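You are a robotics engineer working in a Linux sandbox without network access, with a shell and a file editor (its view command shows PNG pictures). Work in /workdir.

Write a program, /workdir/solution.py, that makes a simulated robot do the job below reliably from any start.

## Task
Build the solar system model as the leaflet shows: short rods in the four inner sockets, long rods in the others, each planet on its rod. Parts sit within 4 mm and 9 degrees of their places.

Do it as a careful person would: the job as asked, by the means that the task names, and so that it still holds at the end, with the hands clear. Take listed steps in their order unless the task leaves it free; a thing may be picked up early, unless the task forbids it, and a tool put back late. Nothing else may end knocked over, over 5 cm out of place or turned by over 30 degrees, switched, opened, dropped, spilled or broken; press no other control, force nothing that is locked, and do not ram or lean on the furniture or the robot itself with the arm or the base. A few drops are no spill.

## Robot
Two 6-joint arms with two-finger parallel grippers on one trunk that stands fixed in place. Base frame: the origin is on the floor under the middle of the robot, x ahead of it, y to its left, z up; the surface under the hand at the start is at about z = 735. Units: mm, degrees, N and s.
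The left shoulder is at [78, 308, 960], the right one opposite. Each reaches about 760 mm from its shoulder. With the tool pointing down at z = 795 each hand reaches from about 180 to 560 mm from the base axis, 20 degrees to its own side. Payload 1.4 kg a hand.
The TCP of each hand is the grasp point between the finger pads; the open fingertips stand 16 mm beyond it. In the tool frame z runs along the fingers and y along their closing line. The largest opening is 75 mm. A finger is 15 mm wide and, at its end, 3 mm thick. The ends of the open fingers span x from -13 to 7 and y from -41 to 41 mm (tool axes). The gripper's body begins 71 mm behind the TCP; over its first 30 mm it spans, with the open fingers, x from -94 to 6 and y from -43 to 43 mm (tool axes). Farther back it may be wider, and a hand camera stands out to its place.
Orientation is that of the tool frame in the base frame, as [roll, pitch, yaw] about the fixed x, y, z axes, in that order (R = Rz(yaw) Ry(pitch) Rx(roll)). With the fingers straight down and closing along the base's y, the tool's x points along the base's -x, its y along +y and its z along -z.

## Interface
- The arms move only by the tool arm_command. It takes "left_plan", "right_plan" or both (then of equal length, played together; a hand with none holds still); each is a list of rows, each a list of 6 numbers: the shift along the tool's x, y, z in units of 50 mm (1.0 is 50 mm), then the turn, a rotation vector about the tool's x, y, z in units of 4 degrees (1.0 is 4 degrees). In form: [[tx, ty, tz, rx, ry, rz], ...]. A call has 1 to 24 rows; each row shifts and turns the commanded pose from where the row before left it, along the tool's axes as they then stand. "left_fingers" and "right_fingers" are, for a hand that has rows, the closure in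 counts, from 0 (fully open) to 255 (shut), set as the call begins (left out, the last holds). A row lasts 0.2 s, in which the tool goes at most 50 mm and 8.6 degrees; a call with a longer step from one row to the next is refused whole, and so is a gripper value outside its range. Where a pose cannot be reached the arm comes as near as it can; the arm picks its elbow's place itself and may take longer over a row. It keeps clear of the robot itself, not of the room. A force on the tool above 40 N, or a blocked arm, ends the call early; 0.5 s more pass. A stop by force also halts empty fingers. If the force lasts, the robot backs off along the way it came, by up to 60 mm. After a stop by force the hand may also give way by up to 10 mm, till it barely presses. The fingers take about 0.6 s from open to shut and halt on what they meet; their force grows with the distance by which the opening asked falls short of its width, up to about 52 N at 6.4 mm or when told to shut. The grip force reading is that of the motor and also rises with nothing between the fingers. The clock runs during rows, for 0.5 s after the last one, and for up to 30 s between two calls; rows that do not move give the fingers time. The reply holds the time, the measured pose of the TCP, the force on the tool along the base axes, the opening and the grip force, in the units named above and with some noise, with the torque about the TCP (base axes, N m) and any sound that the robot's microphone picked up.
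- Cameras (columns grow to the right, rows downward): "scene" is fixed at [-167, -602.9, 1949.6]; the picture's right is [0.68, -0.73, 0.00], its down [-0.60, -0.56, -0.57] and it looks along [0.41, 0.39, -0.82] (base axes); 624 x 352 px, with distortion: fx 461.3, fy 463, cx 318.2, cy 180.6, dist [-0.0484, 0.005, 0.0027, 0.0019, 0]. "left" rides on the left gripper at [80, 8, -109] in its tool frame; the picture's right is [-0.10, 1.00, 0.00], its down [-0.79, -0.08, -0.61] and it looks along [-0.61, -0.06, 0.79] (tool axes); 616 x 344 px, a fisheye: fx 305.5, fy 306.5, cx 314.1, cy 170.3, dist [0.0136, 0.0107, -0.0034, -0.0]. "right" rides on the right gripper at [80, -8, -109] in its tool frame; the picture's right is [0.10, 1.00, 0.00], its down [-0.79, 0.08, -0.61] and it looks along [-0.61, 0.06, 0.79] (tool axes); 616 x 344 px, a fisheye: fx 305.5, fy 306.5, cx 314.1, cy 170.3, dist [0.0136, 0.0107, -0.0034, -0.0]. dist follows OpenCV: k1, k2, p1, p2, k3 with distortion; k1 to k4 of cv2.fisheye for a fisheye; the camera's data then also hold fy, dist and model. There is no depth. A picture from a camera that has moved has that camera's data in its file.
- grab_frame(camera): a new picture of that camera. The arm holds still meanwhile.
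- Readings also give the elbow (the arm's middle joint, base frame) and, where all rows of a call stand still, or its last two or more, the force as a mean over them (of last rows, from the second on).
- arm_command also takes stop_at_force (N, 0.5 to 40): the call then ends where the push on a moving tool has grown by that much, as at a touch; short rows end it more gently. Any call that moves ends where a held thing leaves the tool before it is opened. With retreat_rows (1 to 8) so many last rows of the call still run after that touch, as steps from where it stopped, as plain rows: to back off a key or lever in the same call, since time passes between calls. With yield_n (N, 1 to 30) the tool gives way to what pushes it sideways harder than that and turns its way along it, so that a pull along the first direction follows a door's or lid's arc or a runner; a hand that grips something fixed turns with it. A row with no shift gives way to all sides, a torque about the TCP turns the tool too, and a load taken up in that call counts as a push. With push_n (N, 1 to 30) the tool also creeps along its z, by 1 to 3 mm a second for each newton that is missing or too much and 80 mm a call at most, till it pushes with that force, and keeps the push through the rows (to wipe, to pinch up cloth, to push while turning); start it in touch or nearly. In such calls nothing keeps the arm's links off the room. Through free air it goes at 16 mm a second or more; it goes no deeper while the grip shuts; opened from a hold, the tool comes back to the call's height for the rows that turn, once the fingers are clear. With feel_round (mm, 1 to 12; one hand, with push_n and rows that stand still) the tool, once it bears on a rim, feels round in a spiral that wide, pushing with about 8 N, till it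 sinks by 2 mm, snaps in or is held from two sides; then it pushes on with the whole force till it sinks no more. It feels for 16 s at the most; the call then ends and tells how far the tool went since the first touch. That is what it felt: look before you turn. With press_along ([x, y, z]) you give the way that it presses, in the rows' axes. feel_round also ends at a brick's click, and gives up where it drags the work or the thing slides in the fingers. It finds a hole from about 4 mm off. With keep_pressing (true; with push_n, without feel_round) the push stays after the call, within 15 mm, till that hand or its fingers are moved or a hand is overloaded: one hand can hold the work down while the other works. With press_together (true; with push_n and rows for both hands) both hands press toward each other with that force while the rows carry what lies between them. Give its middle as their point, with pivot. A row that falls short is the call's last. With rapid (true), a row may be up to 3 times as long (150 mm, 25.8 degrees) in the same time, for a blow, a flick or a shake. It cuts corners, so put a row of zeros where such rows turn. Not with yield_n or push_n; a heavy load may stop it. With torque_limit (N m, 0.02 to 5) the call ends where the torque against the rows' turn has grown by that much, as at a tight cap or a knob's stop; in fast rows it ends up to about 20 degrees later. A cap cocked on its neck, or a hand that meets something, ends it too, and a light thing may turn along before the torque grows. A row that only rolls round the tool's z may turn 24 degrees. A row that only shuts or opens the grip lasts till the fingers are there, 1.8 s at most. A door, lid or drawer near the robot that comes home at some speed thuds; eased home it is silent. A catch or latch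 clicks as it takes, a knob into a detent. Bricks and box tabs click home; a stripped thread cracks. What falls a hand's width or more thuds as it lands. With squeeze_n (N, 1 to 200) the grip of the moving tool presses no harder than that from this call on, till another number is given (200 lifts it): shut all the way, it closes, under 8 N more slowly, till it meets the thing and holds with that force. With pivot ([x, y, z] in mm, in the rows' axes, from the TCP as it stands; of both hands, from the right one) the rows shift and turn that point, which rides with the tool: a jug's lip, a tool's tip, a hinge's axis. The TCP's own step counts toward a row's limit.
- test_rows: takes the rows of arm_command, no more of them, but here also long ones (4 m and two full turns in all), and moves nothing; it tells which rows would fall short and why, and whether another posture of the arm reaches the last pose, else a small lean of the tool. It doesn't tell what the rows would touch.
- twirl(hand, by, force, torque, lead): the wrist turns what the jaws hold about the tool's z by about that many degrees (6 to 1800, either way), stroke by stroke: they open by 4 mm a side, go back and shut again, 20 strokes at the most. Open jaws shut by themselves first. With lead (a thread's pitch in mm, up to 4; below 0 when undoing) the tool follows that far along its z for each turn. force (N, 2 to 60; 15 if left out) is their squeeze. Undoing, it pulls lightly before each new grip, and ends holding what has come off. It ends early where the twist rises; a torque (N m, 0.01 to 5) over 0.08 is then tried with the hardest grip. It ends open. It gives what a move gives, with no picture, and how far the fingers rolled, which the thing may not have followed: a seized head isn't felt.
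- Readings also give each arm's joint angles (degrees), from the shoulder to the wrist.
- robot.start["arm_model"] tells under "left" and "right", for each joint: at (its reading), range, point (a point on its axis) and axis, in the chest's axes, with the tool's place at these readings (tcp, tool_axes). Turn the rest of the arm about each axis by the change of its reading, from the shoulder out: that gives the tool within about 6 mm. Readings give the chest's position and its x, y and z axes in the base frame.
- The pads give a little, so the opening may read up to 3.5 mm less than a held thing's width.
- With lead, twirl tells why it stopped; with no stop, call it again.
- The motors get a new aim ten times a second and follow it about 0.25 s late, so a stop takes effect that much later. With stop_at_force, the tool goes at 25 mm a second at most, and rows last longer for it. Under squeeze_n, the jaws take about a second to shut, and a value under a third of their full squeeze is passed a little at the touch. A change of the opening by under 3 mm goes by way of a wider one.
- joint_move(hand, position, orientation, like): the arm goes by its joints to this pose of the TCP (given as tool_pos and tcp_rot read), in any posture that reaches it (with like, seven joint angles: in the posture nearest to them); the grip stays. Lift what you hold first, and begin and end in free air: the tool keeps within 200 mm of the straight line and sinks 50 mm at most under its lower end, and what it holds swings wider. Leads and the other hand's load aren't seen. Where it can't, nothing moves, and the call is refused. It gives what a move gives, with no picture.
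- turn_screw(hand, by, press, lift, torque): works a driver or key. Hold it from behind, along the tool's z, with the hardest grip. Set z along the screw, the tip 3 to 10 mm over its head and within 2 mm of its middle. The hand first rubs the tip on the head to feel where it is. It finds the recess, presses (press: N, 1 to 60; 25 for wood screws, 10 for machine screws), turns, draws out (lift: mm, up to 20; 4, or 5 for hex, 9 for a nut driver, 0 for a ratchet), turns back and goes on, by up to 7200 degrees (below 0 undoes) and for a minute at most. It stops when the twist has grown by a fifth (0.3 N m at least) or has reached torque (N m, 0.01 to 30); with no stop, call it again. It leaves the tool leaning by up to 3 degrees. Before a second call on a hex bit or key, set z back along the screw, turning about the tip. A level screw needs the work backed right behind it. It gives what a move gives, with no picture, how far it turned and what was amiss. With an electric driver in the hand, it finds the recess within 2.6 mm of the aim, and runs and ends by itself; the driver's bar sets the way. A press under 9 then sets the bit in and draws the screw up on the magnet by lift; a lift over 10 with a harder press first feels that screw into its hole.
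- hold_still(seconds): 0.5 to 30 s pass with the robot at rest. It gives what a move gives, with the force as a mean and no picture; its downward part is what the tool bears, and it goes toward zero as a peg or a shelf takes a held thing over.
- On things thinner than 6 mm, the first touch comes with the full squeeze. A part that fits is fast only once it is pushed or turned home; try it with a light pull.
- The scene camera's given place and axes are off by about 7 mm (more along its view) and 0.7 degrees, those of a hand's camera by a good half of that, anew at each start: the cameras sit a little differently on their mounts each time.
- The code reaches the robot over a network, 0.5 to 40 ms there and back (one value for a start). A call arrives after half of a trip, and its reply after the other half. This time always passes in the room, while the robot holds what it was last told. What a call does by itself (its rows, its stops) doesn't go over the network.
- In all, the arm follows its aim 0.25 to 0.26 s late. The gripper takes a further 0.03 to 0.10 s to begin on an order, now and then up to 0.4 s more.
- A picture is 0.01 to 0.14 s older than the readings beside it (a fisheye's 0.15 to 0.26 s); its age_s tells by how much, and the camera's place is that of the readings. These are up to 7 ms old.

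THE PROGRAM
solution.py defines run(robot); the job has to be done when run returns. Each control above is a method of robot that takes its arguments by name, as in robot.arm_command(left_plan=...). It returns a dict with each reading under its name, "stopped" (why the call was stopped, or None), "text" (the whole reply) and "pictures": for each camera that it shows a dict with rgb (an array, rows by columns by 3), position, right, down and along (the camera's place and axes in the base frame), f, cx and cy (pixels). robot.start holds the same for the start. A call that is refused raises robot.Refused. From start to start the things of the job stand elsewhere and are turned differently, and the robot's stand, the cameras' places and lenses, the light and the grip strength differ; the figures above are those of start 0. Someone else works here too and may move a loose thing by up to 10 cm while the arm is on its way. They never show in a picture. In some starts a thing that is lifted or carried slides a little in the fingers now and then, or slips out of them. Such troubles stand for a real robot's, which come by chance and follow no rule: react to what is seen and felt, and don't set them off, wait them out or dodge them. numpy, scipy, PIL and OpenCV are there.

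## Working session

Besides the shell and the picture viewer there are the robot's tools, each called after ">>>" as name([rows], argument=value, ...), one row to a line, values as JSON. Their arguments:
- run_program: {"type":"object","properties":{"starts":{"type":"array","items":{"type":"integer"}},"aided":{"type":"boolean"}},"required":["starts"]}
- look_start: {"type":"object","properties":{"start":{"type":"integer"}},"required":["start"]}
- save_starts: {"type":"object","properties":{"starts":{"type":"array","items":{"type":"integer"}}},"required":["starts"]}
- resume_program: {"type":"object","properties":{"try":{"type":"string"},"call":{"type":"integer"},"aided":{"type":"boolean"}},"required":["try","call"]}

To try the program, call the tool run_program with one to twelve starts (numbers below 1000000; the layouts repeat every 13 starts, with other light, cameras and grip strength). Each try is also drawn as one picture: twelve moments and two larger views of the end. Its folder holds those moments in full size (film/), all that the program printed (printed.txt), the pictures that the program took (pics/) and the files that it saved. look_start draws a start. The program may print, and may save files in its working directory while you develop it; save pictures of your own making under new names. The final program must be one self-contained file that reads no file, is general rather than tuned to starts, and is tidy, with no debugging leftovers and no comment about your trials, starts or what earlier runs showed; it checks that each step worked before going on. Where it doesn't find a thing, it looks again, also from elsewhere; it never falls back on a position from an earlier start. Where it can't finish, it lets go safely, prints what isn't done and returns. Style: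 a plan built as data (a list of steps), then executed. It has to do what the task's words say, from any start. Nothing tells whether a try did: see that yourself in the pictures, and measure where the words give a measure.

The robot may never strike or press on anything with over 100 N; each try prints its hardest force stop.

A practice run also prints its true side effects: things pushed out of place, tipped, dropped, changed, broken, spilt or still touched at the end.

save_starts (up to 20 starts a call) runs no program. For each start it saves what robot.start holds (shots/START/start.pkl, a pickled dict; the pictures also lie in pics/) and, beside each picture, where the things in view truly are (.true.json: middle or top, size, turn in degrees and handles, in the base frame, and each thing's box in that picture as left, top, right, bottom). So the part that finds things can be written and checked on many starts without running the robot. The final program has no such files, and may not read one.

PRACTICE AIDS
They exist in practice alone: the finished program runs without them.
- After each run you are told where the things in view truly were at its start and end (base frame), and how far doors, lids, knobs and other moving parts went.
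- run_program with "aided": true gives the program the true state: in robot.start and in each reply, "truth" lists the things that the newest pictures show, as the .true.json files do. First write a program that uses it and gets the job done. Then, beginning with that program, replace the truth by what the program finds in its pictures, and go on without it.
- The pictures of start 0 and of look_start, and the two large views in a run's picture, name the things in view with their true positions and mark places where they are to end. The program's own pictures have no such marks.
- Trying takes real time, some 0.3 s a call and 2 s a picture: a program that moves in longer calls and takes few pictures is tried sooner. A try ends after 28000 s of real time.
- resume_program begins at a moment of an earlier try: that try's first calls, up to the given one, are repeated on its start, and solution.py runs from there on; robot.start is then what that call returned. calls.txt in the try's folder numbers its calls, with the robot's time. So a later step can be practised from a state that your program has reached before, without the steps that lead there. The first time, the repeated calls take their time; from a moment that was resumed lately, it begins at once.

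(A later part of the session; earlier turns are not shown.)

```bash
cd /workdir; wc runs/015_start*/out.txt; cut -c1-210 runs/015_start8/out.txt | grep -v " fit " | head -330
```

```text
   528   7495  40712 runs/015_start10/out.txt
   483   7057  38164 runs/015_start5/out.txt
   520   7711  41530 runs/015_start8/out.txt
  1531  22263 120406 total
   1      2  travel left [ 290.  470. 1020.] err [ 0.5  0.3 -0.8]
   2      6 travel right [ 330. -350.  960.] err [1.1 0.7 0.3]
   4     10 travel right [ 400. -330.  970.] err [-1.7  0.3 -2.4]
   6     13 travel right [ 420. -170. 1000.] err [-1.7 -1.5 -2.5]
   8     15 travel right [330. -70. 980.] err [ 2.1 -0.1  1.7]
  10     19  travel right [ 290. -470. 1020.] err [0.6 1.4 1.1]
  11     23 travel left [350.  90. 980.] err [-0.6  0.7 -0.3]
  13     25 travel left [340. 260. 990.] err [ 0.1 -0.7  0.3]
  15     28 travel left [ 420.  130. 1010.] err [-1.  -1.6 -3.2]
  16     28 measure Uranus 7 [ 247.27 -117.18  750.74] moved [-0.73 -1.18 -1.38] tilt 0 sure 1.04 
  16     28 measure Neptune 7 [ 601.71 -197.2   749.87] moved [-2.29 -1.2  -1.17] tilt 0 sure 1.08 
  16     28 measure Saturn 7 [ 541.07 -332.47  752.18] moved [-2.93 -0.47 -1.56] tilt 2 sure 0.98 
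  16     28 measure Mars 7 [ 228.67 -331.37  745.46] moved [ 0.67  0.63 -1.08] tilt 0 sure 0.90 
  16     28 measure Jupiter 7 [ 541.31 -149.12  766.93] moved [ 1.31  2.88 -0.07] tilt 0 sure 0.66 
  16     28 measure Earth 7 [ 254.85 -268.37  756.32] moved [-1.15 -0.37 -1.06] tilt 0 sure 0.58 
  16     28 measure Earth 7 [ 300.   -216.    757.39] moved [0. 0. 0.] tilt 0 sure 0.14 
  16     28 measure Mercury 7 [ 305.58 -224.34  754.8 ] moved [1.58 3.66 2.05] tilt 0 sure 0.58 
  16     28 measure Mercury 7 [ 172.   -392.    744.75] moved [0. 0. 0.] tilt 0 sure 0.00 
  16     28 measure Mercury 7 [432.   288.   752.75] moved [0. 0. 0.] tilt 0 sure 0.00 
  16     28 measure Mercury 7 [492.   288.   752.75] moved [0. 0. 0.] tilt 0 sure 0.00 
  16     28 measure Mercury 7 [372.   284.   752.75] moved [0. 0. 0.] tilt 0 sure 0.14 
  16     28 measure Venus 7 [ 564.42 -256.08  751.17] moved [ 0.42 -0.08  2.34] tilt 0 sure 0.41 
  16     28 measure Venus 7 [342.02 388.27 748.84] moved [ 2.02 -3.73  0.01] tilt 0 sure 0.18 
  16     28 measure Venus 7 [484.88 389.88 750.85] moved [-3.12 -6.12  2.02] tilt 0 sure 0.22 
  16     28 measure Venus 7 [198.14 432.61 749.15] moved [-1.86  0.61  0.32] tilt 0 sure 0.30 
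  16     28 measure Venus 7 [ 567.07 -285.85  743.66] moved [ 3.07 -5.85 -5.17] tilt 0 sure 0.26 
  16     28 ===== stand_rod Mercury short rod
  16     28 PICK short rod left cost 0.2 open 24.0 pitch 8 [313. 345. 773.] rack
  17     46  travel left [305. 343. 835.] err [1.23 0.48 0.91]
  19     49  line err [ 0.27 -0.05 -2.04] F [-0.2  0.3  1.6]
  20     50  grip 0 6.7
  22     53  line err [ 0.14 -0.11  1.4 ] F [ 0.4 -0.4 -0.9]
  23     53  watch [ 0.15 -0.04 15.14] [-0.13  0.   -0.99] miss [ 14.54 171.25  18.42] w 6.7 true [316.0, 342.0, 801.0] tilt 0 z [771.0, 831.0]
  24     57  travel left [392. 138. 832.] err [ 0.61 -1.43 -0.1 ]
  25     57  watch [ 1.15 -0.23 15.68] [-0.13  0.   -0.99] miss [ 0.9  -0.24 32.35] w 6.7 true [396.0, 133.0, 816.0] tilt 0 z [786.0, 846.0]
  27     61  watch [ 2.66 -0.16 16.42] [-0.13  0.   -0.99] miss [-2.41  0.71 17.75] w 6.7 true [395.0, 135.0, 802.0] tilt 0 z [772.0, 832.0]
  29     64  watch [ 4.17 -2.09 17.04] [-0.13  0.   -0.99] miss [-1.99 -0.55 16.99] w 6.7 true [397.0, 135.0, 802.0] tilt 0 z [772.0, 832.0]
  31     67  watch [ 6.06 -2.08 18.07] [-0.13 -0.   -0.99] miss [-1.8  0.9 17. ] w 6.7 true [399.0, 135.0, 803.0] tilt 0 z [773.0, 834.0]
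  33     71  watch [ 8.7  -2.5  19.48] [-0.13 -0.   -0.99] miss [-1.9   0.6  17.04] w 6.7 true [401.0, 134.0, 805.0] tilt 0 z [775.0, 835.0]
  35     74  watch [10.15 -2.92 19.96] [-0.13 -0.   -0.99] miss [-2.22  0.03 17.49] w 6.7 true [402.0, 133.0, 806.0] tilt 0 z [776.0, 836.0]
  37     77  watch [11.97 -3.42 20.45] [-0.13  0.   -0.99] miss [-1.37  0.56 16.67] w 6.7 true [405.0, 133.0, 806.0] tilt 0 z [776.0, 836.0]
  38     80  lower 6.1 went 5.4 miss [-1.51 -0.08 11.34] F [1.2 0.9 1.7]
  39     82  lower 14.3 went 2.3 miss [-1.63 -0.27  9.04] F [-0.4  0.6  9.4]
  40     82  watch [10.95 -4.2  20.02] [-0.13  0.   -0.99] miss [-1.   -0.34  9.83] w 6.7 true [404.0, 133.0, 799.0] tilt 0 z [769.0, 829.0]
  41     84  line err [-1.04 -0.51 -0.49] F [ 0.4 -0.1 -1.4]
  43     87  watch [10.95 -4.2  20.02] [-0.13  0.   -0.99] miss [ 0.5   0.96 16.87] w 6.7 true [406.0, 133.0, 806.0] tilt 0 z [776.0, 836.0]
  45     90  watch [12.75 -4.39 20.58] [-0.13  0.   -0.99] miss [-2.04  0.61 17.56] w 6.7 true [405.0, 134.0, 807.0] tilt 0 z [777.0, 837.0]
  47     94  watch [12.75 -4.39 20.58] [-0.13  0.   -0.99] miss [-2.02  0.51 17.  ] w 6.7 true [405.0, 133.0, 807.0] tilt 0 z [777.0, 837.0]
  49     97  watch [14.72 -5.64 21.05] [-0.13 -0.   -0.99] miss [-2.12 -0.38 17.53] w 6.7 true [407.0, 133.0, 808.0] tilt 0 z [778.0, 838.0]
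  51    100  watch [15.69 -6.05 21.39] [-0.13 -0.   -0.99] miss [-1.5   0.88 17.01] w 6.7 true [409.0, 134.0, 808.0] tilt 0 z [778.0, 838.0]
  53    103  watch [17.87 -6.15 22.24] [-0.13  0.   -0.99] miss [-1.73  0.64 17.27] w 6.7 true [411.0, 133.0, 809.0] tilt 0 z [779.0, 839.0]
  54    105  lower 6.7 went 6.6 miss [-1.14 -0.24 10.74] F [1.1 0.7 0.9]
  55    107  lower 13.7 went 13.6 miss [-1.06 -0.01 -2.88] F [0.5 0.  2.3]
  56    107  watch [18.58 -5.16 22.86] [-0.13  0.   -0.99] miss [-2.26  1.53 -4.03] w 6.7 true [411.0, 132.0, 789.0] tilt 0 z [759.0, 819.0]
  57    109  grip 20.0 19.8
  58    112  line err [ 0.4   0.66 -1.04] F [ 0.6 -0.7 -2. ]
  58    112 released
  59    112 ===== stand_rod Venus short rod
  59    112 PICK short rod left cost 0.2 open 24.0 pitch 8 [315. 285. 773.] rack
  60    115  travel left [308. 285. 835.] err [0.35 1.14 0.68]
  62    118  line err [-0.08 -0.11 -0.79] F [0.3 0.4 0.9]
  63    119  grip 0 6.7
  65    122  line err [-0.27 -0.33  0.83] F [-0.5 -0.3 -1.7]
  66    122  watch [-0.37 -0.18 16.95] [-0.12  0.   -0.99] miss [-14.66 111.39  17.55] w 6.7 true [317.0, 283.0, 801.0] tilt 0 z [771.0, 831.0]
  67    126  travel left [359.  33. 833.] err [ 1.22 -0.65  0.43]
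  68    126  watch [-0.95  0.53 16.84] [-0.12 -0.   -0.99] miss [ 2.32  1.85 33.56] w 6.7 true [365.0, 29.0, 817.0] tilt 0 z [787.0, 847.0]
  70    129  watch [-0.97 -0.17 16.87] [-0.12  0.   -0.99] miss [ 0.47 -0.31 20.52] w 6.7 true [363.0, 29.0, 804.0] tilt 0 z [774.0, 834.0]
  71    132  lower 9.9 went 9.9 miss [ 0.78 -1.13 10.66] F [ 0.3 -0.5  1.4]
  72    134  lower 13.7 went 10.5 miss [ 0.87 -0.85  0.16] F [0.5 0.6 3.3]
  73    134  watch [-0.97 -0.17 16.87] [-0.12  0.   -0.99] miss [ 0.19 -0.05 -0.32] w 6.7 true [363.0, 30.0, 783.0] tilt 0 z [753.0, 813.0]
  74    135  grip 20.0 20.7
  75    138  line err [-2.36  1.56 -1.68] F [ 0.  -0.8 -0.6]
  75    138 released
  76    138 ===== stand_rod Earth short rod
  76    138 PICK short rod left cost 0.3 open 24.0 pitch 15 [374. 346. 773.] rack
  77    142  travel left [360. 344. 834.] err [-0.75 -1.01 -0.81]
  79    145  line err [-1.12  1.39 -0.45] F [-0.3 -0.6  1.8]
  80    146  grip 0 6.9
  82    148  line err [0.17 0.02 0.14] F [-0.1 -0.3 -1.1]
  83    148  watch [ 0.05 -0.32 16.89] [-0.25  0.   -0.97] miss [ 74.4  161.51  17.58] w 6.9 true [376.0, 344.0, 800.0] tilt 0 z [770.0, 830.0]
  84    153  travel left [328. 104. 833.] err [ 0.57 -0.59 -0.2 ]
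  85    153  watch [ 0.02 -0.38 16.76] [-0.25  0.   -0.97] miss [-0.45  2.11 32.71] w 6.9 true [334.0, 101.0, 815.0] tilt 0 z [785.0, 845.0]
  87    156  watch [ 0.13 -0.2  16.62] [-0.25 -0.   -0.97] miss [-0.72  0.51 19.63] w 6.9 true [333.0, 100.0, 802.0] tilt 0 z [772.0, 832.0]
  89    159  watch [ 0.08 -0.29 16.88] [-0.25  0.   -0.97] miss [-0.58  1.26 17.94] w 6.9 true [333.0, 100.0, 801.0] tilt 0 z [771.0, 831.0]
  91    163  watch [ 1.73 -0.12 17.53] [-0.25 -0.   -0.97] miss [-1.68  0.09 16.33] w 6.9 true [333.0, 99.0, 800.0] tilt 0 z [770.0, 830.0]
  93    166  watch [ 0.35 -0.11 16.6 ] [-0.25 -0.   -0.97] miss [ 1.2   1.07 18.83] w 6.9 true [334.0, 99.0, 801.0] tilt 0 z [771.0, 831.0]
  95    169  watch [ 0.23 -0.18 16.71] [-0.25 -0.   -0.97] miss [-0.28  1.07 17.59] w 6.9 true [333.0, 100.0, 800.0] tilt 0 z [770.0, 830.0]
  97    173  watch [ 0.11 -0.19 16.76] [-0.25 -0.   -0.97] miss [-0.35  1.08 17.  ] w 6.9 true [333.0, 100.0, 800.0] tilt 0 z [770.0, 830.0]
  98    175  lower 6.4 went 2.6 miss [ 0.06 -0.5  14.43] F [-0.9 -1.   2.3]
 100    178  watch [ 1.76 -0.15 17.44] [-0.25  0.   -0.97] miss [-2.36  0.2  17.48] w 6.9 true [332.0, 100.0, 801.0] tilt 0 z [771.0, 831.0]
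 102    181  watch [ 2.58 -1.49 17.9 ] [-0.25  0.   -0.97] miss [-1.52 -0.78 16.7 ] w 6.9 true [334.0, 99.0, 801.0] tilt 0 z [771.0, 831.0]
 104    184  watch [ 3.48 -1.57 18.62] [-0.25 -0.   -0.97] miss [-1.5   0.23 16.18] w 6.9 true [335.0, 99.0, 801.0] tilt 0 z [771.0, 831.0]
 106    187  watch [ 3.48 -1.57 18.62] [-0.25 -0.   -0.97] miss [ 0.07  0.17 17.23] w 6.9 true [336.0, 99.0, 802.0] tilt 0 z [772.0, 832.0]
 107    189  lower 6.6 went 3.0 miss [ 0.33 -0.48 14.23] F [ 0.5 -0.2  5.6]
 109    192  watch [ 6.54 -1.86 19.75] [-0.26  0.   -0.97] miss [-1.28  0.39 16.5 ] w 6.9 true [337.0, 98.0, 804.0] tilt 0 z [774.0, 834.0]
 111    195  watch [ 8.58 -2.25 20.65] [-0.26 -0.   -0.97] miss [-1.05 -0.37 15.99] w 6.9 true [339.0, 97.0, 804.0] tilt 0 z [774.0, 834.0]
 113    199  watch [10.35 -1.91 21.34] [-0.26 -0.   -0.97] miss [-1.24 -0.14 16.11] w 6.9 true [340.0, 96.0, 806.0] tilt 0 z [776.0, 836.0]
 115    202  watch [13.35 -2.11 22.58] [-0.26 -0.   -0.97] miss [-1.1   1.31 17.  ] w 6.9 true [343.0, 95.0, 809.0] tilt 0 z [778.0, 839.0]
 117    205  watch [15.43 -1.42 23.6 ] [-0.26 -0.   -0.97] miss [-0.85  0.11 15.38] w 6.9 true [343.0, 92.0, 808.0] tilt 0 z [778.0, 838.0]
 119    208  watch [18.27 -2.03 24.51] [-0.26 -0.   -0.97] miss [-0.94  0.24 15.76] w 6.9 true [345.0, 91.0, 810.0] tilt 0 z [780.0, 840.0]
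 120    210  lower 5.2 went 5.8 miss [-1.41 -0.64 10.02] F [0.6 0.9 1.6]
 121    213  lower 13.0 went 12.4 miss [-0.25 -0.47 -2.38] F [0.3 0.  1.8]
 122    213  watch [19.3  -1.88 25.3 ] [-0.26 -0.   -0.97] miss [-1.54  0.21 -3.96] w 6.9 true [345.0, 91.0, 792.0] tilt 0 z [762.0, 822.0]
 123    214  grip 20.0 19.8
 124    217  line err [-0.19  0.37  0.38] F [-0.6  0.7 -2.5]
 124    217 released
 125    217 ===== stand_rod Mars short rod
 125    217 PICK short rod left cost 0.3 open 24.0 pitch 15 [376. 286. 773.] rack
 126    220  travel left [362. 286. 834.] err [ 1.97 -1.28 -0.64]
 128    223  line err [-1.84  0.78  0.26] F [-0.7  0.2  1. ]
 129    224  grip 0 6.7
 131    227  line err [-1.26  0.21  0.17] F [ 0.7 -0.5 -1.5]
 132    227  watch [-0.86 -0.05 17.31] [-0.26  0.   -0.97] miss [ 44.49 113.18  17.18] w 6.7 true [376.0, 285.0, 800.0] tilt 0 z [770.0, 830.0]
 133    231  travel left [429.   3. 833.] err [ 1.04 -3.89  2.12]
 134    231  watch [-0.7  -0.5  17.36] [-0.26  0.   -0.97] miss [ 3.45 -0.68 35.51] w 6.7 true [436.0, -4.0, 818.0] tilt 1 z [788.0, 848.0]
 136    234  watch [-0.77 -0.32 17.36] [-0.26  0.   -0.97] miss [-0.91  1.4  20.8 ] w 6.7 true [434.0, 0.0, 803.0] tilt 0 z [773.0, 833.0]
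 138    237  watch [ 0.64  0.07 17.95] [-0.26 -0.   -0.97] miss [-2.57  1.19 14.83] w 6.7 true [434.0, 0.0, 798.0] tilt 0 z [768.0, 828.0]
 140    241  watch [ 1.29  0.08 18.37] [-0.26 -0.   -0.97] miss [-1.45  1.87 16.58] w 6.7 true [435.0, -1.0, 801.0] tilt 0 z [771.0, 831.0]
 142    244  watch [-0.52 -0.1  17.4 ] [-0.26 -0.   -0.97] miss [ 1.4   1.15 19.4 ] w 6.7 true [436.0, -2.0, 802.0] tilt 0 z [772.0, 832.0]
 144    247  watch [ 1.34  0.05 18.42] [-0.26 -0.   -0.97] miss [-1.82  0.86 16.81] w 6.7 true [434.0, -1.0, 801.0] tilt 0 z [771.0, 831.0]
 146    250  watch [ 3.13  0.2  19.38] [-0.26 -0.   -0.97] miss [-1.55  0.31 16.31] w 6.7 true [435.0, -3.0, 802.0] tilt 0 z [772.0, 832.0]
 147    252  lower 5.7 went 3.8 miss [-1.41 -0.37 12.55] F [ 1.1 -0.4  2.1]
 148    254  lower 15.6 went 14.8 miss [-2.5  -0.36 -2.22] F [ 1.  -0.3  2.5]
 149    254  watch [ 2.45  0.08 19.11] [-0.26 -0.   -0.97] miss [-2.46  0.27 -2.13] w 6.7 true [434.0, -2.0, 783.0] tilt 1 z [753.0, 813.0]
 150    256  grip 20.0 20.7
 151    258  line err [ 0.56  0.43 -1.63] F [ 0.9  0.5 -0.8]
 151    258 released
 152    258 ===== mount_planet Mercury
 152    258 PICK Mercury left cost 0.6 open 40.0 pitch 30 [ 306. -224.  755.] table
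 153    263  travel left [ 297. -200.  803.] err [-2.56 -1.04  2.86]
 154    263  measure Mercury 1 [ 307.55 -223.45  752.15] moved [ 1.97  0.89 -2.65] tilt 0 sure 0.41 true [309.0, -222.0, 754.0] tilt 0 z [743.0, 765.0]
 155    266  line err [0.61 1.81 1.07] F [-3.3  4.6  1.9]
 156    267  grip 0 22.3
 158    270  line err [-0.85  0.46 -7.1 ] F [ 0.6  0.1 -1.5]
 159    270  watch [ 1.83 -0.02 10.27] [-0.5  -0.   -0.87] miss [ 151.39 -117.61  -80.13] w 22.3 true [308.0, -222.0, 769.0] tilt 1 z [757.0, 780.0]
 160    274  travel left [390. 139. 851.] err [ 1.25 -0.86  3.07]
 161    274  watch [ 2.17 -0.01  9.75] [-0.5  -0.   -0.87] miss [ 1.64  0.66 33.47] w 22.3 true [395.0, 134.0, 847.0] tilt 1 z [836.0, 858.0]
 163    277  watch [ 2.51 -0.09  9.38] [-0.5  -0.   -0.87] miss [-1.04  2.11 15.72] w 22.3 true [394.0, 137.0, 829.0] tilt 0 z [818.0, 840.0]
 165    280  watch [ 2.72 -0.14  9.08] [-0.5  -0.   -0.87] miss [-0.77  0.55 12.68] w 22.3 true [394.0, 135.0, 826.0] tilt 1 z [815.0, 837.0]
 167    284  watch [ 2.81 -0.07  8.95] [-0.5  -0.   -0.87] miss [ 0.95  0.86 13.69] w 22.3 true [396.0, 134.0, 827.0] tilt 1 z [816.0, 838.0]
 169    287  watch [3.09 0.02 8.64] [-0.5  -0.   -0.87] miss [-0.63  0.98 12.74] w 22.3 true [395.0, 135.0, 826.0] tilt 1 z [815.0, 837.0]
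 171    290  watch [ 3.1  -0.08  8.56] [-0.5  -0.   -0.87] miss [ 0.49  0.88 13.77] w 22.3 true [396.0, 135.0, 827.0] tilt 1 z [816.0, 838.0]
 173    294  watch [ 3.14 -0.03  8.52] [-0.5  -0.   -0.87] miss [-0.49  0.93 13.17] w 22.3 true [395.0, 135.0, 826.0] tilt 1 z [815.0, 837.0]
 174    295  lower 7.2 went 6.0 miss [0.18 0.01 7.2 ] F [0.6 0.8 0.6]
 175    297  lower 10.2 went 10.9 miss [-1.65 -0.34 -3.74] F [-0.6  0.1  1.5]
 176    297  watch [2.57 0.6  7.79] [-0.5  -0.   -0.87] miss [-1.6   1.27 -4.1 ] w 22.3 true [394.0, 135.0, 808.0] tilt 1 z [797.0, 819.0]
 177    299  grip 36.0 36.3
 178    301  line err [ 0.96 -0.25  0.96] F [ 3.  -2.  -0.5]
 178    301 released
 179    301 ===== mount_planet Venus
 179    301 PICK Venus right cost 0.5 open 47.0 pitch 15 [ 564. -256.  751.] table
 180    307   travel left [ 290.  470. 1020.] err [-0.87  0.66 -1.64]
 181    311  travel right [ 551. -256.  800.] err [ 3.21 -1.27  2.44]
 182    311  measure Venus 1 [ 559.71 -254.02  747.85] moved [-4.7   2.06 -3.31] tilt 0 sure 0.64 true [564.0, -257.0, 750.0] tilt 0 z [735.0, 764.0]
 183    314  line err [-1.03  0.35 -0.11] F [ 0.2 -0.4  0.7]
 184    315  grip 0 29.2
 186    317  line err [ 0.99  0.36 -1.9 ] F [ 1.5 -0.6 -1.3]
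 187    317  watch [-1.57 -0.07  8.76] [-0.26  0.01 -0.96] miss [ 129.78 -255.49  -45.69] w 29.2 true [565.0, -257.0, 770.0] tilt 0 z [755.0, 785.0]
 188    322  travel right [359.  29. 853.] err [-0.53  0.41  2.97]
 189    322  watch [-1.9   0.09  9.12] [-0.26  0.01 -0.96] miss [ 1.48  1.99 30.2 ] w 29.2 true [363.0, 33.0, 847.0] tilt 0 z [832.0, 862.0]
< truncated lines 165-166 >
...ch [-1.69 -0.03  8.31] [-0.26  0.01 -0.96] miss [ 0.65 -0.06 12.61] w 29.2 true [364.0, 31.0, 829.0] tilt 0 z [814.0, 844.0]
 194    330  lower 6.6 went 5.9 miss [-0.04  0.06  6.73] F [ 1.4 -0.1  0.8]
 195    332  lower 9.7 went 6.9 miss [ 0.67  0.07 -0.18] F [0.  0.1 3.7]
 196    332  watch [-1.91  0.03  9.16] [-0.26  0.01 -0.96] miss [ 1.31  0.06 -0.72] w 29.2 true [364.0, 31.0, 817.0] tilt 0 z [802.0, 831.0]
 197    333  grip 43.0 43.2
 198    336  line err [ 0.7  -1.28 -2.86] F [-0.2 -0.2 -0.8]
 198    336 released
 199    336 ===== mount_planet Earth
 199    336 PICK Earth right cost 1.1 open 48.0 pitch 0 [ 255. -268.  756.] table
 200    341  travel right [ 255. -269.  806.] err [ 0.73 -0.13  1.12]
 201    341  measure Earth 1 [ 255.33 -266.87  756.66] moved [0.48 1.5  0.34] tilt 0 sure 0.65 true [258.0, -270.0, 758.0] tilt 0 z [743.0, 773.0]
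 202    344  line err [-2.56  0.77  0.01] F [ 0.1 -1.3  2.9]
 203    346  grip 0 30.1
 205    349  line err [ 1.59 -0.01  0.03] F [-0.6  0.4 -1.5]
 206    349  watch [-2.53  0.06  4.89] [ 0.01  0.   -1.  ] miss [-243.17  -62.49  -71.89] w 30.1 true [259.0, -268.0, 781.0] tilt 0 z [766.0, 797.0]
 207    354  travel right [329. 103. 850.] err [-2.24  0.69 -2.76]
 208    354  watch [-2.52  0.05  4.7 ] [ 0.01  0.   -1.  ] miss [-2.46 -0.94 24.64] w 30.1 true [330.0, 99.0, 842.0] tilt 1 z [827.0, 858.0]
 210    357  watch [-2.53  0.07  4.7 ] [ 0.01  0.   -1.  ] miss [ 1.35  0.35 17.55] w 30.1 true [334.0, 99.0, 835.0] tilt 1 z [820.0, 851.0]
 212    360  watch [-2.53  0.08  4.69] [ 0.01  0.   -1.  ] miss [ 0.29 -1.66 11.99] w 30.1 true [333.0, 97.0, 830.0] tilt 0 z [814.0, 845.0]
 214    364  watch [-2.49  0.07  4.64] [ 0.01  0.   -1.  ] miss [-0.81 -0.79 15.77] w 30.1 true [332.0, 98.0, 833.0] tilt 1 z [818.0, 849.0]
 216    367  watch [-2.44  0.06  4.6 ] [ 0.01  0.   -1.  ] miss [-0.41 -0.25 13.58] w 30.1 true [332.0, 99.0, 831.0] tilt 1 z [816.0, 847.0]
 217    369  lower 7.6 went 6.6 miss [-0.62  0.61  7.  ] F [-0.1  0.2  1.6]
 218    371  lower 10.0 went 9.9 miss [-0.42  0.89 -2.93] F [ 1.  -0.9  0.9]
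 219    371  watch [-2.52  0.07  4.64] [ 0.01  0.   -1.  ] miss [-0.3   0.45 -2.83] w 30.1 true [333.0, 99.0, 815.0] tilt 1 z [799.0, 830.0]
 220    372  grip 44.0 44.2
 221    375  line err [-0.1  -1.42 -2.03] F [-1.1 -0.2 -1.1]
 221    375 released
 222    375 ===== mount_planet Mars
 222    375 PICK Mars right cost 1.2 open 43.0 pitch 0 [ 229. -331.  745.] table
 223    382  travel right [ 229. -332.  798.] err [-1.12  0.42 -1.85]
 224    382  measure Mars 1 [ 228.67 -330.58  744.4 ] moved [-0.    0.79 -1.06] tilt 0 sure 0.83 true [232.0, -333.0, 748.0] tilt 0 z [735.0, 760.0]
 225    385  line err [-0.36  1.68  0.96] F [ 0.5 -1.   2.7]
 226    386  grip 0 25.3
 228    390  line err [ 1.62 -0.33  1.39] F [-0.5  0.9 -2.5]
 229    390  watch [-0.26 -0.05  7.03] [ 0.01  0.   -1.  ] miss [ 229.32 -225.77  -78.84] w 25.3 true [233.0, -334.0, 772.0] tilt 1 z [760.0, 785.0]
 231    398  travel right [433.  -0. 850.] err [-0.7  -0.53  1.01]
 232    398  watch [0.07 0.   6.2 ] [ 0.01  0.   -1.  ] miss [-1.32  0.83 30.33] w 25.3 true [433.0, -4.0, 846.0] tilt 2 z [833.0, 859.0]
 234    402  watch [0.43 0.02 5.76] [ 0.01  0.   -1.  ] miss [ 0.83  0.17 16.45] w 25.3 true [433.0, -1.0, 832.0] tilt 1 z [819.0, 845.0]
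 236    405  watch [ 0.61 -0.03  5.49] [ 0.01  0.   -1.  ] miss [ 0.98 -0.61 15.35] w 25.3 true [434.0, 0.0, 831.0] tilt 1 z [818.0, 844.0]
 238    408  watch [ 0.69 -0.07  5.39] [ 0.01  0.   -1.  ] miss [ 0.34 -0.85 15.03] w 25.3 true [435.0, -1.0, 830.0] tilt 1 z [817.0, 843.0]
 240    411  watch [ 0.77 -0.03  5.33] [ 0.01  0.   -1.  ] miss [ 0.42 -0.07 13.18] w 25.3 true [434.0, -1.0, 828.0] tilt 1 z [815.0, 841.0]
 241    413  lower 7.2 went 5.9 miss [ 0.05 -0.22  7.26] F [0.8 0.4 0.7]
 242    415  lower 10.3 went 8.2 miss [-0.67 -0.46 -0.9 ] F [1.8 1.4 3.6]
 243    415  watch [0.76 0.07 5.17] [ 0.01  0.   -1.  ] miss [-0.46 -0.23 -0.52] w 25.3 true [434.0, -2.0, 815.0] tilt 1 z [802.0, 827.0]
 244    417  grip 39.0 39.3
 245    419  line err [-1.11  0.59 -0.58] F [-1.4 -2.6 -2.3]
 245    419 released
 246    419 ===== stand_rod Jupiter long rod
 246    419 PICK long rod left cost 0.3 open 24.0 pitch 8 [497. 289. 790.] rack
 247    424   travel right [ 290. -470. 1020.] err [ 0.12  0.45 -0.03]
 248    428  travel left [489. 289. 870.] err [0.05 1.02 0.76]
 250    430  line err [-0.11 -0.54  1.91] F [-1.3  0.4  1.7]
 251    432  grip 0 6.7
 253    434  line err [-0.76 -0.56 -3.06] F [ 0.1  0.1 -2.8]
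 254    434  watch [ 2.16  0.06 36.53] [-0.13 -0.   -0.99] miss [ 23.74 135.77  13.93] w 6.7 true [496.0, 286.0, 814.0] tilt 0 z [767.0, 862.0]
 255    437  travel left [470. 154. 871.] err [ 0.11 -1.65  2.28]
 256    437  watch [ 1.99  0.23 36.55] [-0.13 -0.   -0.99] miss [ 0.4  -1.39 35.39] w 6.7 true [472.0, 149.0, 835.0] tilt 0 z [788.0, 883.0]
 258    440  watch [ 2.27 -0.04 36.4 ] [-0.13  0.   -0.99] miss [ 0.79  1.33 22.11] w 6.7 true [474.0, 151.0, 822.0] tilt 0 z [774.0, 869.0]
 260    443  watch [ 2.98  0.02 37.07] [-0.13  0.   -0.99] miss [-1.53  0.54 15.36] w 6.7 true [472.0, 151.0, 816.0] tilt 0 z [768.0, 863.0]
 262    447  watch [ 2.38  0.03 37.06] [-0.13  0.   -0.99] miss [-0.09  0.1  17.79] w 6.7 true [473.0, 150.0, 818.0] tilt 0 z [771.0, 866.0]
 263    449  lower 7.2 went 6.6 miss [-0.1  -0.38 11.15] F [1.1 0.7 0.4]
 264    451  lower 14.2 went 10.6 miss [-0.31 -0.46  0.54] F [-0.1  0.8  4.9]
 265    451  watch [ 2.56  0.31 37.48] [-0.13  0.   -0.99] miss [-0.63  0.17 -0.38] w 6.7 true [472.0, 150.0, 800.0] tilt 0 z [753.0, 848.0]
 266    452  grip 20.0 20.7
 267    455  line err [-0.66  0.1  -2.84] F [ 0.9 -0.5 -2.1]
 267    455 released
 268    455 ===== stand_rod Saturn long rod
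 268    455 PICK long rod left cost 0.0 open 24.0 pitch 15 [437. 288. 790.] rack
 269    458  travel left [423. 288. 869.] err [-0.13  0.4   1.63]
 271    461  line err [0.26 1.02 0.54] F [ 0.7 -1.4  1.5]
 272    462  grip 0 6.7
 274    465  line err [-0.54 -0.48 -1.61] F [ 0.  -0.1 -2.9]
 275    465  watch [ 6.55 -0.1  33.72] [-0.26 -0.   -0.96] miss [-35.62 135.64  15.44] w 6.7 true [436.0, 286.0, 815.0] tilt 0 z [768.0, 863.0]
 276    468  travel left [504.  44. 868.] err [-1.6  -1.62  1.08]
 277    468  watch [ 6.6  -0.04 33.86] [-0.26 -0.   -0.96] miss [-0.95 -0.33 34.91] w 6.7 true [506.0, 40.0, 835.0] tilt 0 z [787.0, 882.0]
 279    471  watch [ 6.4  -0.09 33.95] [-0.26 -0.   -0.96] miss [ 0.96  0.59 19.79] w 6.7 true [508.0, 41.0, 820.0] tilt 0 z [772.0, 867.0]
 281    474  watch [ 6.39 -0.08 34.17] [-0.26 -0.   -0.96] miss [-0.64  0.47 17.6 ] w 6.7 true [507.0, 41.0, 818.0] tilt 0 z [770.0, 865.0]
 283    477  watch [ 5.91 -0.16 33.98] [-0.26 -0.   -0.96] miss [-1.    1.15 15.97] w 6.7 true [507.0, 42.0, 816.0] tilt 0 z [768.0, 863.0]
 285    481  watch [ 6.1  -0.16 34.34] [-0.26 -0.   -0.96] miss [-2.05  1.07 16.14] w 6.7 true [506.0, 42.0, 816.0] tilt 0 z [769.0, 864.0]
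 287    484  watch [ 6.26 -0.13 34.75] [-0.26 -0.   -0.96] miss [-0.36  1.16 18.27] w 6.7 true [507.0, 42.0, 819.0] tilt 0 z [772.0, 867.0]
 289    487  watch [ 6.13 -0.16 34.69] [-0.26 -0.   -0.96] miss [ 0.83  0.63 20.39] w 6.7 true [507.0, 41.0, 821.0] tilt 0 z [774.0, 869.0]
 290    489  lower 9.8 went 7.0 miss [ 0.63 -0.38 13.4 ] F [ 1.6 -0.5  0.7]
 292    492  watch [ 6.1  -0.16 34.61] [-0.26 -0.   -0.96] miss [ 0.48  0.36 19.77] w 6.7 true [507.0, 41.0, 820.0] tilt 0 z [773.0, 868.0]
 293    494  lower 9.2 went 8.1 miss [ 0.28 -0.28 11.64] F [-0.3  0.5  0.7]
 294    496  lower 14.6 went 11.3 miss [ 0.52 -0.62  0.35] F [ 4.2 -2.2  5.6]
 295    496  watch [ 6.55 -0.12 35.12] [-0.26 -0.   -0.96] miss [ 0.26 -0.01 -0.82] w 6.7 true [507.0, 41.0, 800.0] tilt 0 z [753.0, 848.0]
 296    498  grip 20.0 20.7
 297    500  line err [-0.07  0.11 -2.53] F [ 0.3  0.4 -1.9]
 297    500 released
 298    500 ===== stand_rod Uranus long rod
 298    500 PICK long rod left cost 0.0 open 24.0 pitch 8 [437. 348. 790.] rack
 299    504  travel left [429. 347. 870.] err [1.02 0.81 1.63]
 301    507  line err [ 0.77 -1.59  0.08] F [-0.9  0.   0.8]
 302    508  grip 0 6.7
 304    511  line err [-1.3  -0.36 -2.6 ] F [ 0.5 -0.7 -1.5]
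 305    511  watch [ 2.2   0.02 34.05] [-0.13  0.   -0.99] miss [ -3.11 198.2   15.03] w 6.7 true [434.0, 344.0, 815.0] tilt 0 z [768.0, 863.0]
 306    514  travel left [329. 176. 868.] err [ 0.96 -1.77 -0.01]
 307    514  watch [ 1.87 -0.38 34.06] [-0.13  0.   -0.99] miss [ 1.64 -0.18 32.75] w 6.7 true [333.0, 170.0, 833.0] tilt 1 z [785.0, 880.0]
 309    517  watch [ 2.05 -0.37 34.18] [-0.13  0.   -0.99] miss [-1.88  0.86 19.61] w 6.7 true [330.0, 173.0, 820.0] tilt 0 z [772.0, 867.0]
 311    520  watch [ 2.04 -0.22 34.3 ] [-0.13  0.   -0.99] miss [-0.03  0.5  17.6 ] w 6.7 true [332.0, 172.0, 818.0] tilt 0 z [770.0, 865.0]
 312    522  lower 7.0 went 4.0 miss [ 0.44 -0.52 13.57] F [-0.3  0.7  3. ]
 314    525  watch [ 1.96 -0.14 34.37] [-0.13  0.   -0.99] miss [ 0.56 -0.05 17.16] w 6.7 true [332.0, 171.0, 817.0] tilt 0 z [770.0, 865.0]
 315    526  lower 6.6 went 6.0 miss [ 0.49 -0.57 11.17] F [ 0.3 -0.7  0.9]
 316    529  lower 14.2 went 10.7 miss [ 1.01 -0.69  0.48] F [0.9 0.4 4.6]
 317    529  watch [ 2.57 -0.6  35.06] [-0.13  0.   -0.99] miss [-0.07 -0.52 -0.73] w 6.7 true [332.0, 171.0, 800.0] tilt 0 z [753.0, 848.0]
 318    530  grip 20.0 19.8
 319    533  line err [-0.43  0.57  0.34] F [ 0.1  0.2 -1.4]
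 319    533 released
 320    533 ===== stand_rod Neptune long rod
 320    533 PICK long rod left cost 0.0 open 24.0 pitch 8 [496. 349. 790.] rack
 321    536  travel left [488. 347. 870.] err [ 0.55  0.18 -0.4 ]
 323    539  line err [ 1.11 -1.47  1.48] F [0.8 0.3 1.4]
 324    540  grip 0 6.7
 326    543  line err [-0.62 -0.38 -2.23] F [-1.2  0.3 -2.5]
 327    543  watch [ 2.35 -0.08 35.01] [-0.13  0.   -0.99] miss [ 55.84 188.46  14.73] w 6.7 true [494.0, 345.0, 815.0] tilt 1 z [767.0, 863.0]
 328    548  travel left [364. -37. 869.] err [-1.78 -0.9  -1.37]
 329    548  watch [ 2.28 -0.19 34.72] [-0.13  0.   -0.99] miss [-1.07 -2.49 30.22] w 6.7 true [364.0, -42.0, 831.0] tilt 1 z [783.0, 878.0]
 331    551  watch [ 2.4  -0.13 34.77] [-0.13  0.   -0.99] miss [ 0.51  4.08 22.34] w 6.7 true [370.0, -39.0, 823.0] tilt 0 z [775.0, 870.0]
 333    555  watch [ 2.45 -0.17 35.08] [-0.13  0.   -0.99] miss [-0.4   0.98 17.51] w 6.7 true [367.0, -41.0, 818.0] tilt 0 z [771.0, 866.0]
 335    558  watch [ 2.61 -0.16 35.38] [-0.13  0.   -0.99] miss [-1.72  1.27 16.36] w 6.7 true [367.0, -39.0, 818.0] tilt 0 z [770.0, 865.0]
 337    561  watch [ 2.41 -0.14 35.63] [-0.13  0.   -0.99] miss [ 0.28  0.02 17.66] w 6.7 true [367.0, -41.0, 819.0] tilt 0 z [772.0, 867.0]
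 338    563  lower 7.1 went 6.4 miss [ 0.57 -0.78 11.23] F [1.1 0.5 1.4]
 339    565  lower 14.2 went 11.7 miss [ 1.04 -0.45 -0.46] F [ 2.2 -1.8  4.3]
 340    565  watch [ 2.47 -0.25 35.8 ] [-0.13  0.   -0.99] miss [ 0.4  -0.08 -1.12] w 6.7 true [367.0, -41.0, 800.0] tilt 0 z [753.0, 848.0]
 341    566  grip 20.0 20.7
 342    569  line err [-0.36  1.84 -2.77] F [ 0.5 -1.  -1.9]
 342    569 released
 343    569 ===== mount_planet Jupiter
 343    569 PICK Jupiter right cost 0.6 open 66.0 pitch 38 [ 541. -149.  767.] table
 344    575   travel left [ 290.  470. 1020.] err [ 1.48 -0.82 -1.35]
 345    579  travel right [ 513. -159.  803.] err [-0.54 -1.21  1.26]
 346    579  measure Jupiter 1 [ 539.95 -148.92  765.77] moved [-1.36  0.2  -1.16] tilt 0 sure 0.18 true [541.0, -152.0, 768.0] tilt 0 z [743.0, 792.0]
 346    579  TROUBLE in pick Jupiter is not where it was
 346    579 ===== mount_planet Saturn
 346    579 PICK Saturn right cost 2.2 open 74.0 pitch 31 [ 541. -332.  752.] table
 348    587  travel right [ 539. -355.  793.] err [ 0.51 -0.15  0.99]
 349    587  measure Saturn 1 [ 537.76 -332.32  752.  ] moved [-3.31  0.15 -0.18] tilt 3 sure 0.77 true [542.0, -334.0, 754.0] tilt 0 z [735.0, 774.0]
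 350    590  line err [ 0.48 -0.49  1.08] F [-1.2  0.   0.5]
 351    592  grip 0 56.4
 353    594  line err [-1.73  1.28 -5.87] F [-0.6  1.1 -1.7]
 354    594  watch [ 0.98 -0.13  4.52] [ 0.52 -0.03 -0.85] miss [257.02 219.28 -87.02] w 56.4 true [540.0, -333.0, 770.0] tilt 1 z [750.0, 790.0]
 358    610  travel right [503.  44. 888.] err [ 1.24 -0.71  4.13]
 359    610  watch [ 0.97 -0.12  4.62] [ 0.54 -0.03 -0.84] miss [ 1.99 -0.21 32.69] w 56.4 true [506.0, 42.0, 888.0] tilt 1 z [868.0, 909.0]
 361    613  watch [ 0.96 -0.12  4.62] [ 0.54 -0.03 -0.84] miss [-1.83 -0.94 21.77] w 56.4 true [510.0, 40.0, 878.0] tilt 2 z [857.0, 898.0]
 363    616  watch [ 0.94 -0.12  4.67] [ 0.55 -0.04 -0.84] miss [ 1.57 -0.4  14.02] w 56.1 true [507.0, 42.0, 870.0] tilt 1 z [850.0, 890.0]
 365    620  watch [ 0.96 -0.13  4.64] [ 0.55 -0.04 -0.84] miss [ 0.62 -1.49 16.5 ] w 56.1 true [508.0, 42.0, 872.0] tilt 1 z [852.0, 893.0]
 367    623  watch [ 0.96 -0.12  4.65] [ 0.55 -0.04 -0.84] miss [ 0.7  -0.25 14.13] w 56.1 true [508.0, 41.0, 870.0] tilt 1 z [850.0, 890.0]
 368    625  lower 8.1 went 8.2 miss [0.97 0.12 5.9 ] F [0.6 0.9 0.8]
 369    627  lower 8.9 went 4.7 miss [-0.49 -1.09  1.2 ] F [-0.4  0.3  1.4]
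 370    627  watch [ 0.98 -0.1   4.6 ] [ 0.55 -0.03 -0.84] miss [-0.3  -1.58  0.79] w 56.1 true [509.0, 42.0, 857.0] tilt 2 z [836.0, 877.0]
 371    628  grip 70.0 70.2
 372    631  line err [-0.24 -0.21 -3.32] F [ 1.1  0.4 -1.4]
 372    631 released
 373    631 ===== mount_planet Uranus
 373    631 PICK Uranus left cost 1.3 open 53.0 pitch 0 [ 247. -117.  751.] table
 375    640   travel right [ 290. -470. 1020.] err [-0.17 -0.18  0.4 ]
 377    648  travel left [ 247. -116.  798.] err [-3.3  -0.63  1.76]
 378    648  measure Uranus 1 [ 248.03 -116.75  751.83] moved [0.76 0.43 1.09] tilt 0 sure 0.86 true [250.0, -120.0, 753.0] tilt 0 z [735.0, 771.0]
 379    650  line err [-0.61  1.28 -0.7 ] F [-1.3  1.3  1.2]
 380    652  grip 0 34.7
 382    654  line err [-1.78  0.98 -3.06] F [-0.2  0.6 -1.5]
 383    654  watch [-3.13  0.03  0.16] [ 0. -0. -1.] miss [  30.31 -138.2   -82.37] w 34.7 true [248.0, -118.0, 772.0] tilt 0 z [754.0, 790.0]
 384    658  travel left [328. 176. 883.] err [ 1.57  0.34 -0.88]
 385    658  watch [-2.84  0.03 -0.28] [ 0. -0. -1.] miss [ 1.64  1.65 30.64] w 34.7 true [334.0, 171.0, 885.0] tilt 0 z [867.0, 903.0]
 387    662  watch [-2.97  0.04  0.07] [ 0. -0. -1.] miss [ 0.51  1.02 15.32] w 34.7 true [333.0, 172.0, 870.0] tilt 1 z [852.0, 888.0]
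 389    665  watch [-2.95 -0.   -0.12] [ 0. -0. -1.] miss [-1.11  0.32 13.8 ] w 34.5 true [331.0, 171.0, 868.0] tilt 1 z [850.0, 886.0]
 391    668  watch [-2.96  0.03 -0.08] [ 0. -0. -1.] miss [-0.64  1.81 13.68] w 34.5 true [332.0, 173.0, 868.0] tilt 0 z [850.0, 886.0]
 393    671  watch [-3.08 -0.01  0.26] [ 0. -0. -1.] miss [ 0.04  0.22 12.21] w 34.5 true [332.0, 171.0, 867.0] tilt 0 z [849.0, 885.0]
 394    673  lower 6.2 went 5.4 miss [ 0.31 -0.22  6.76] F [0.5 0.  2.1]
```

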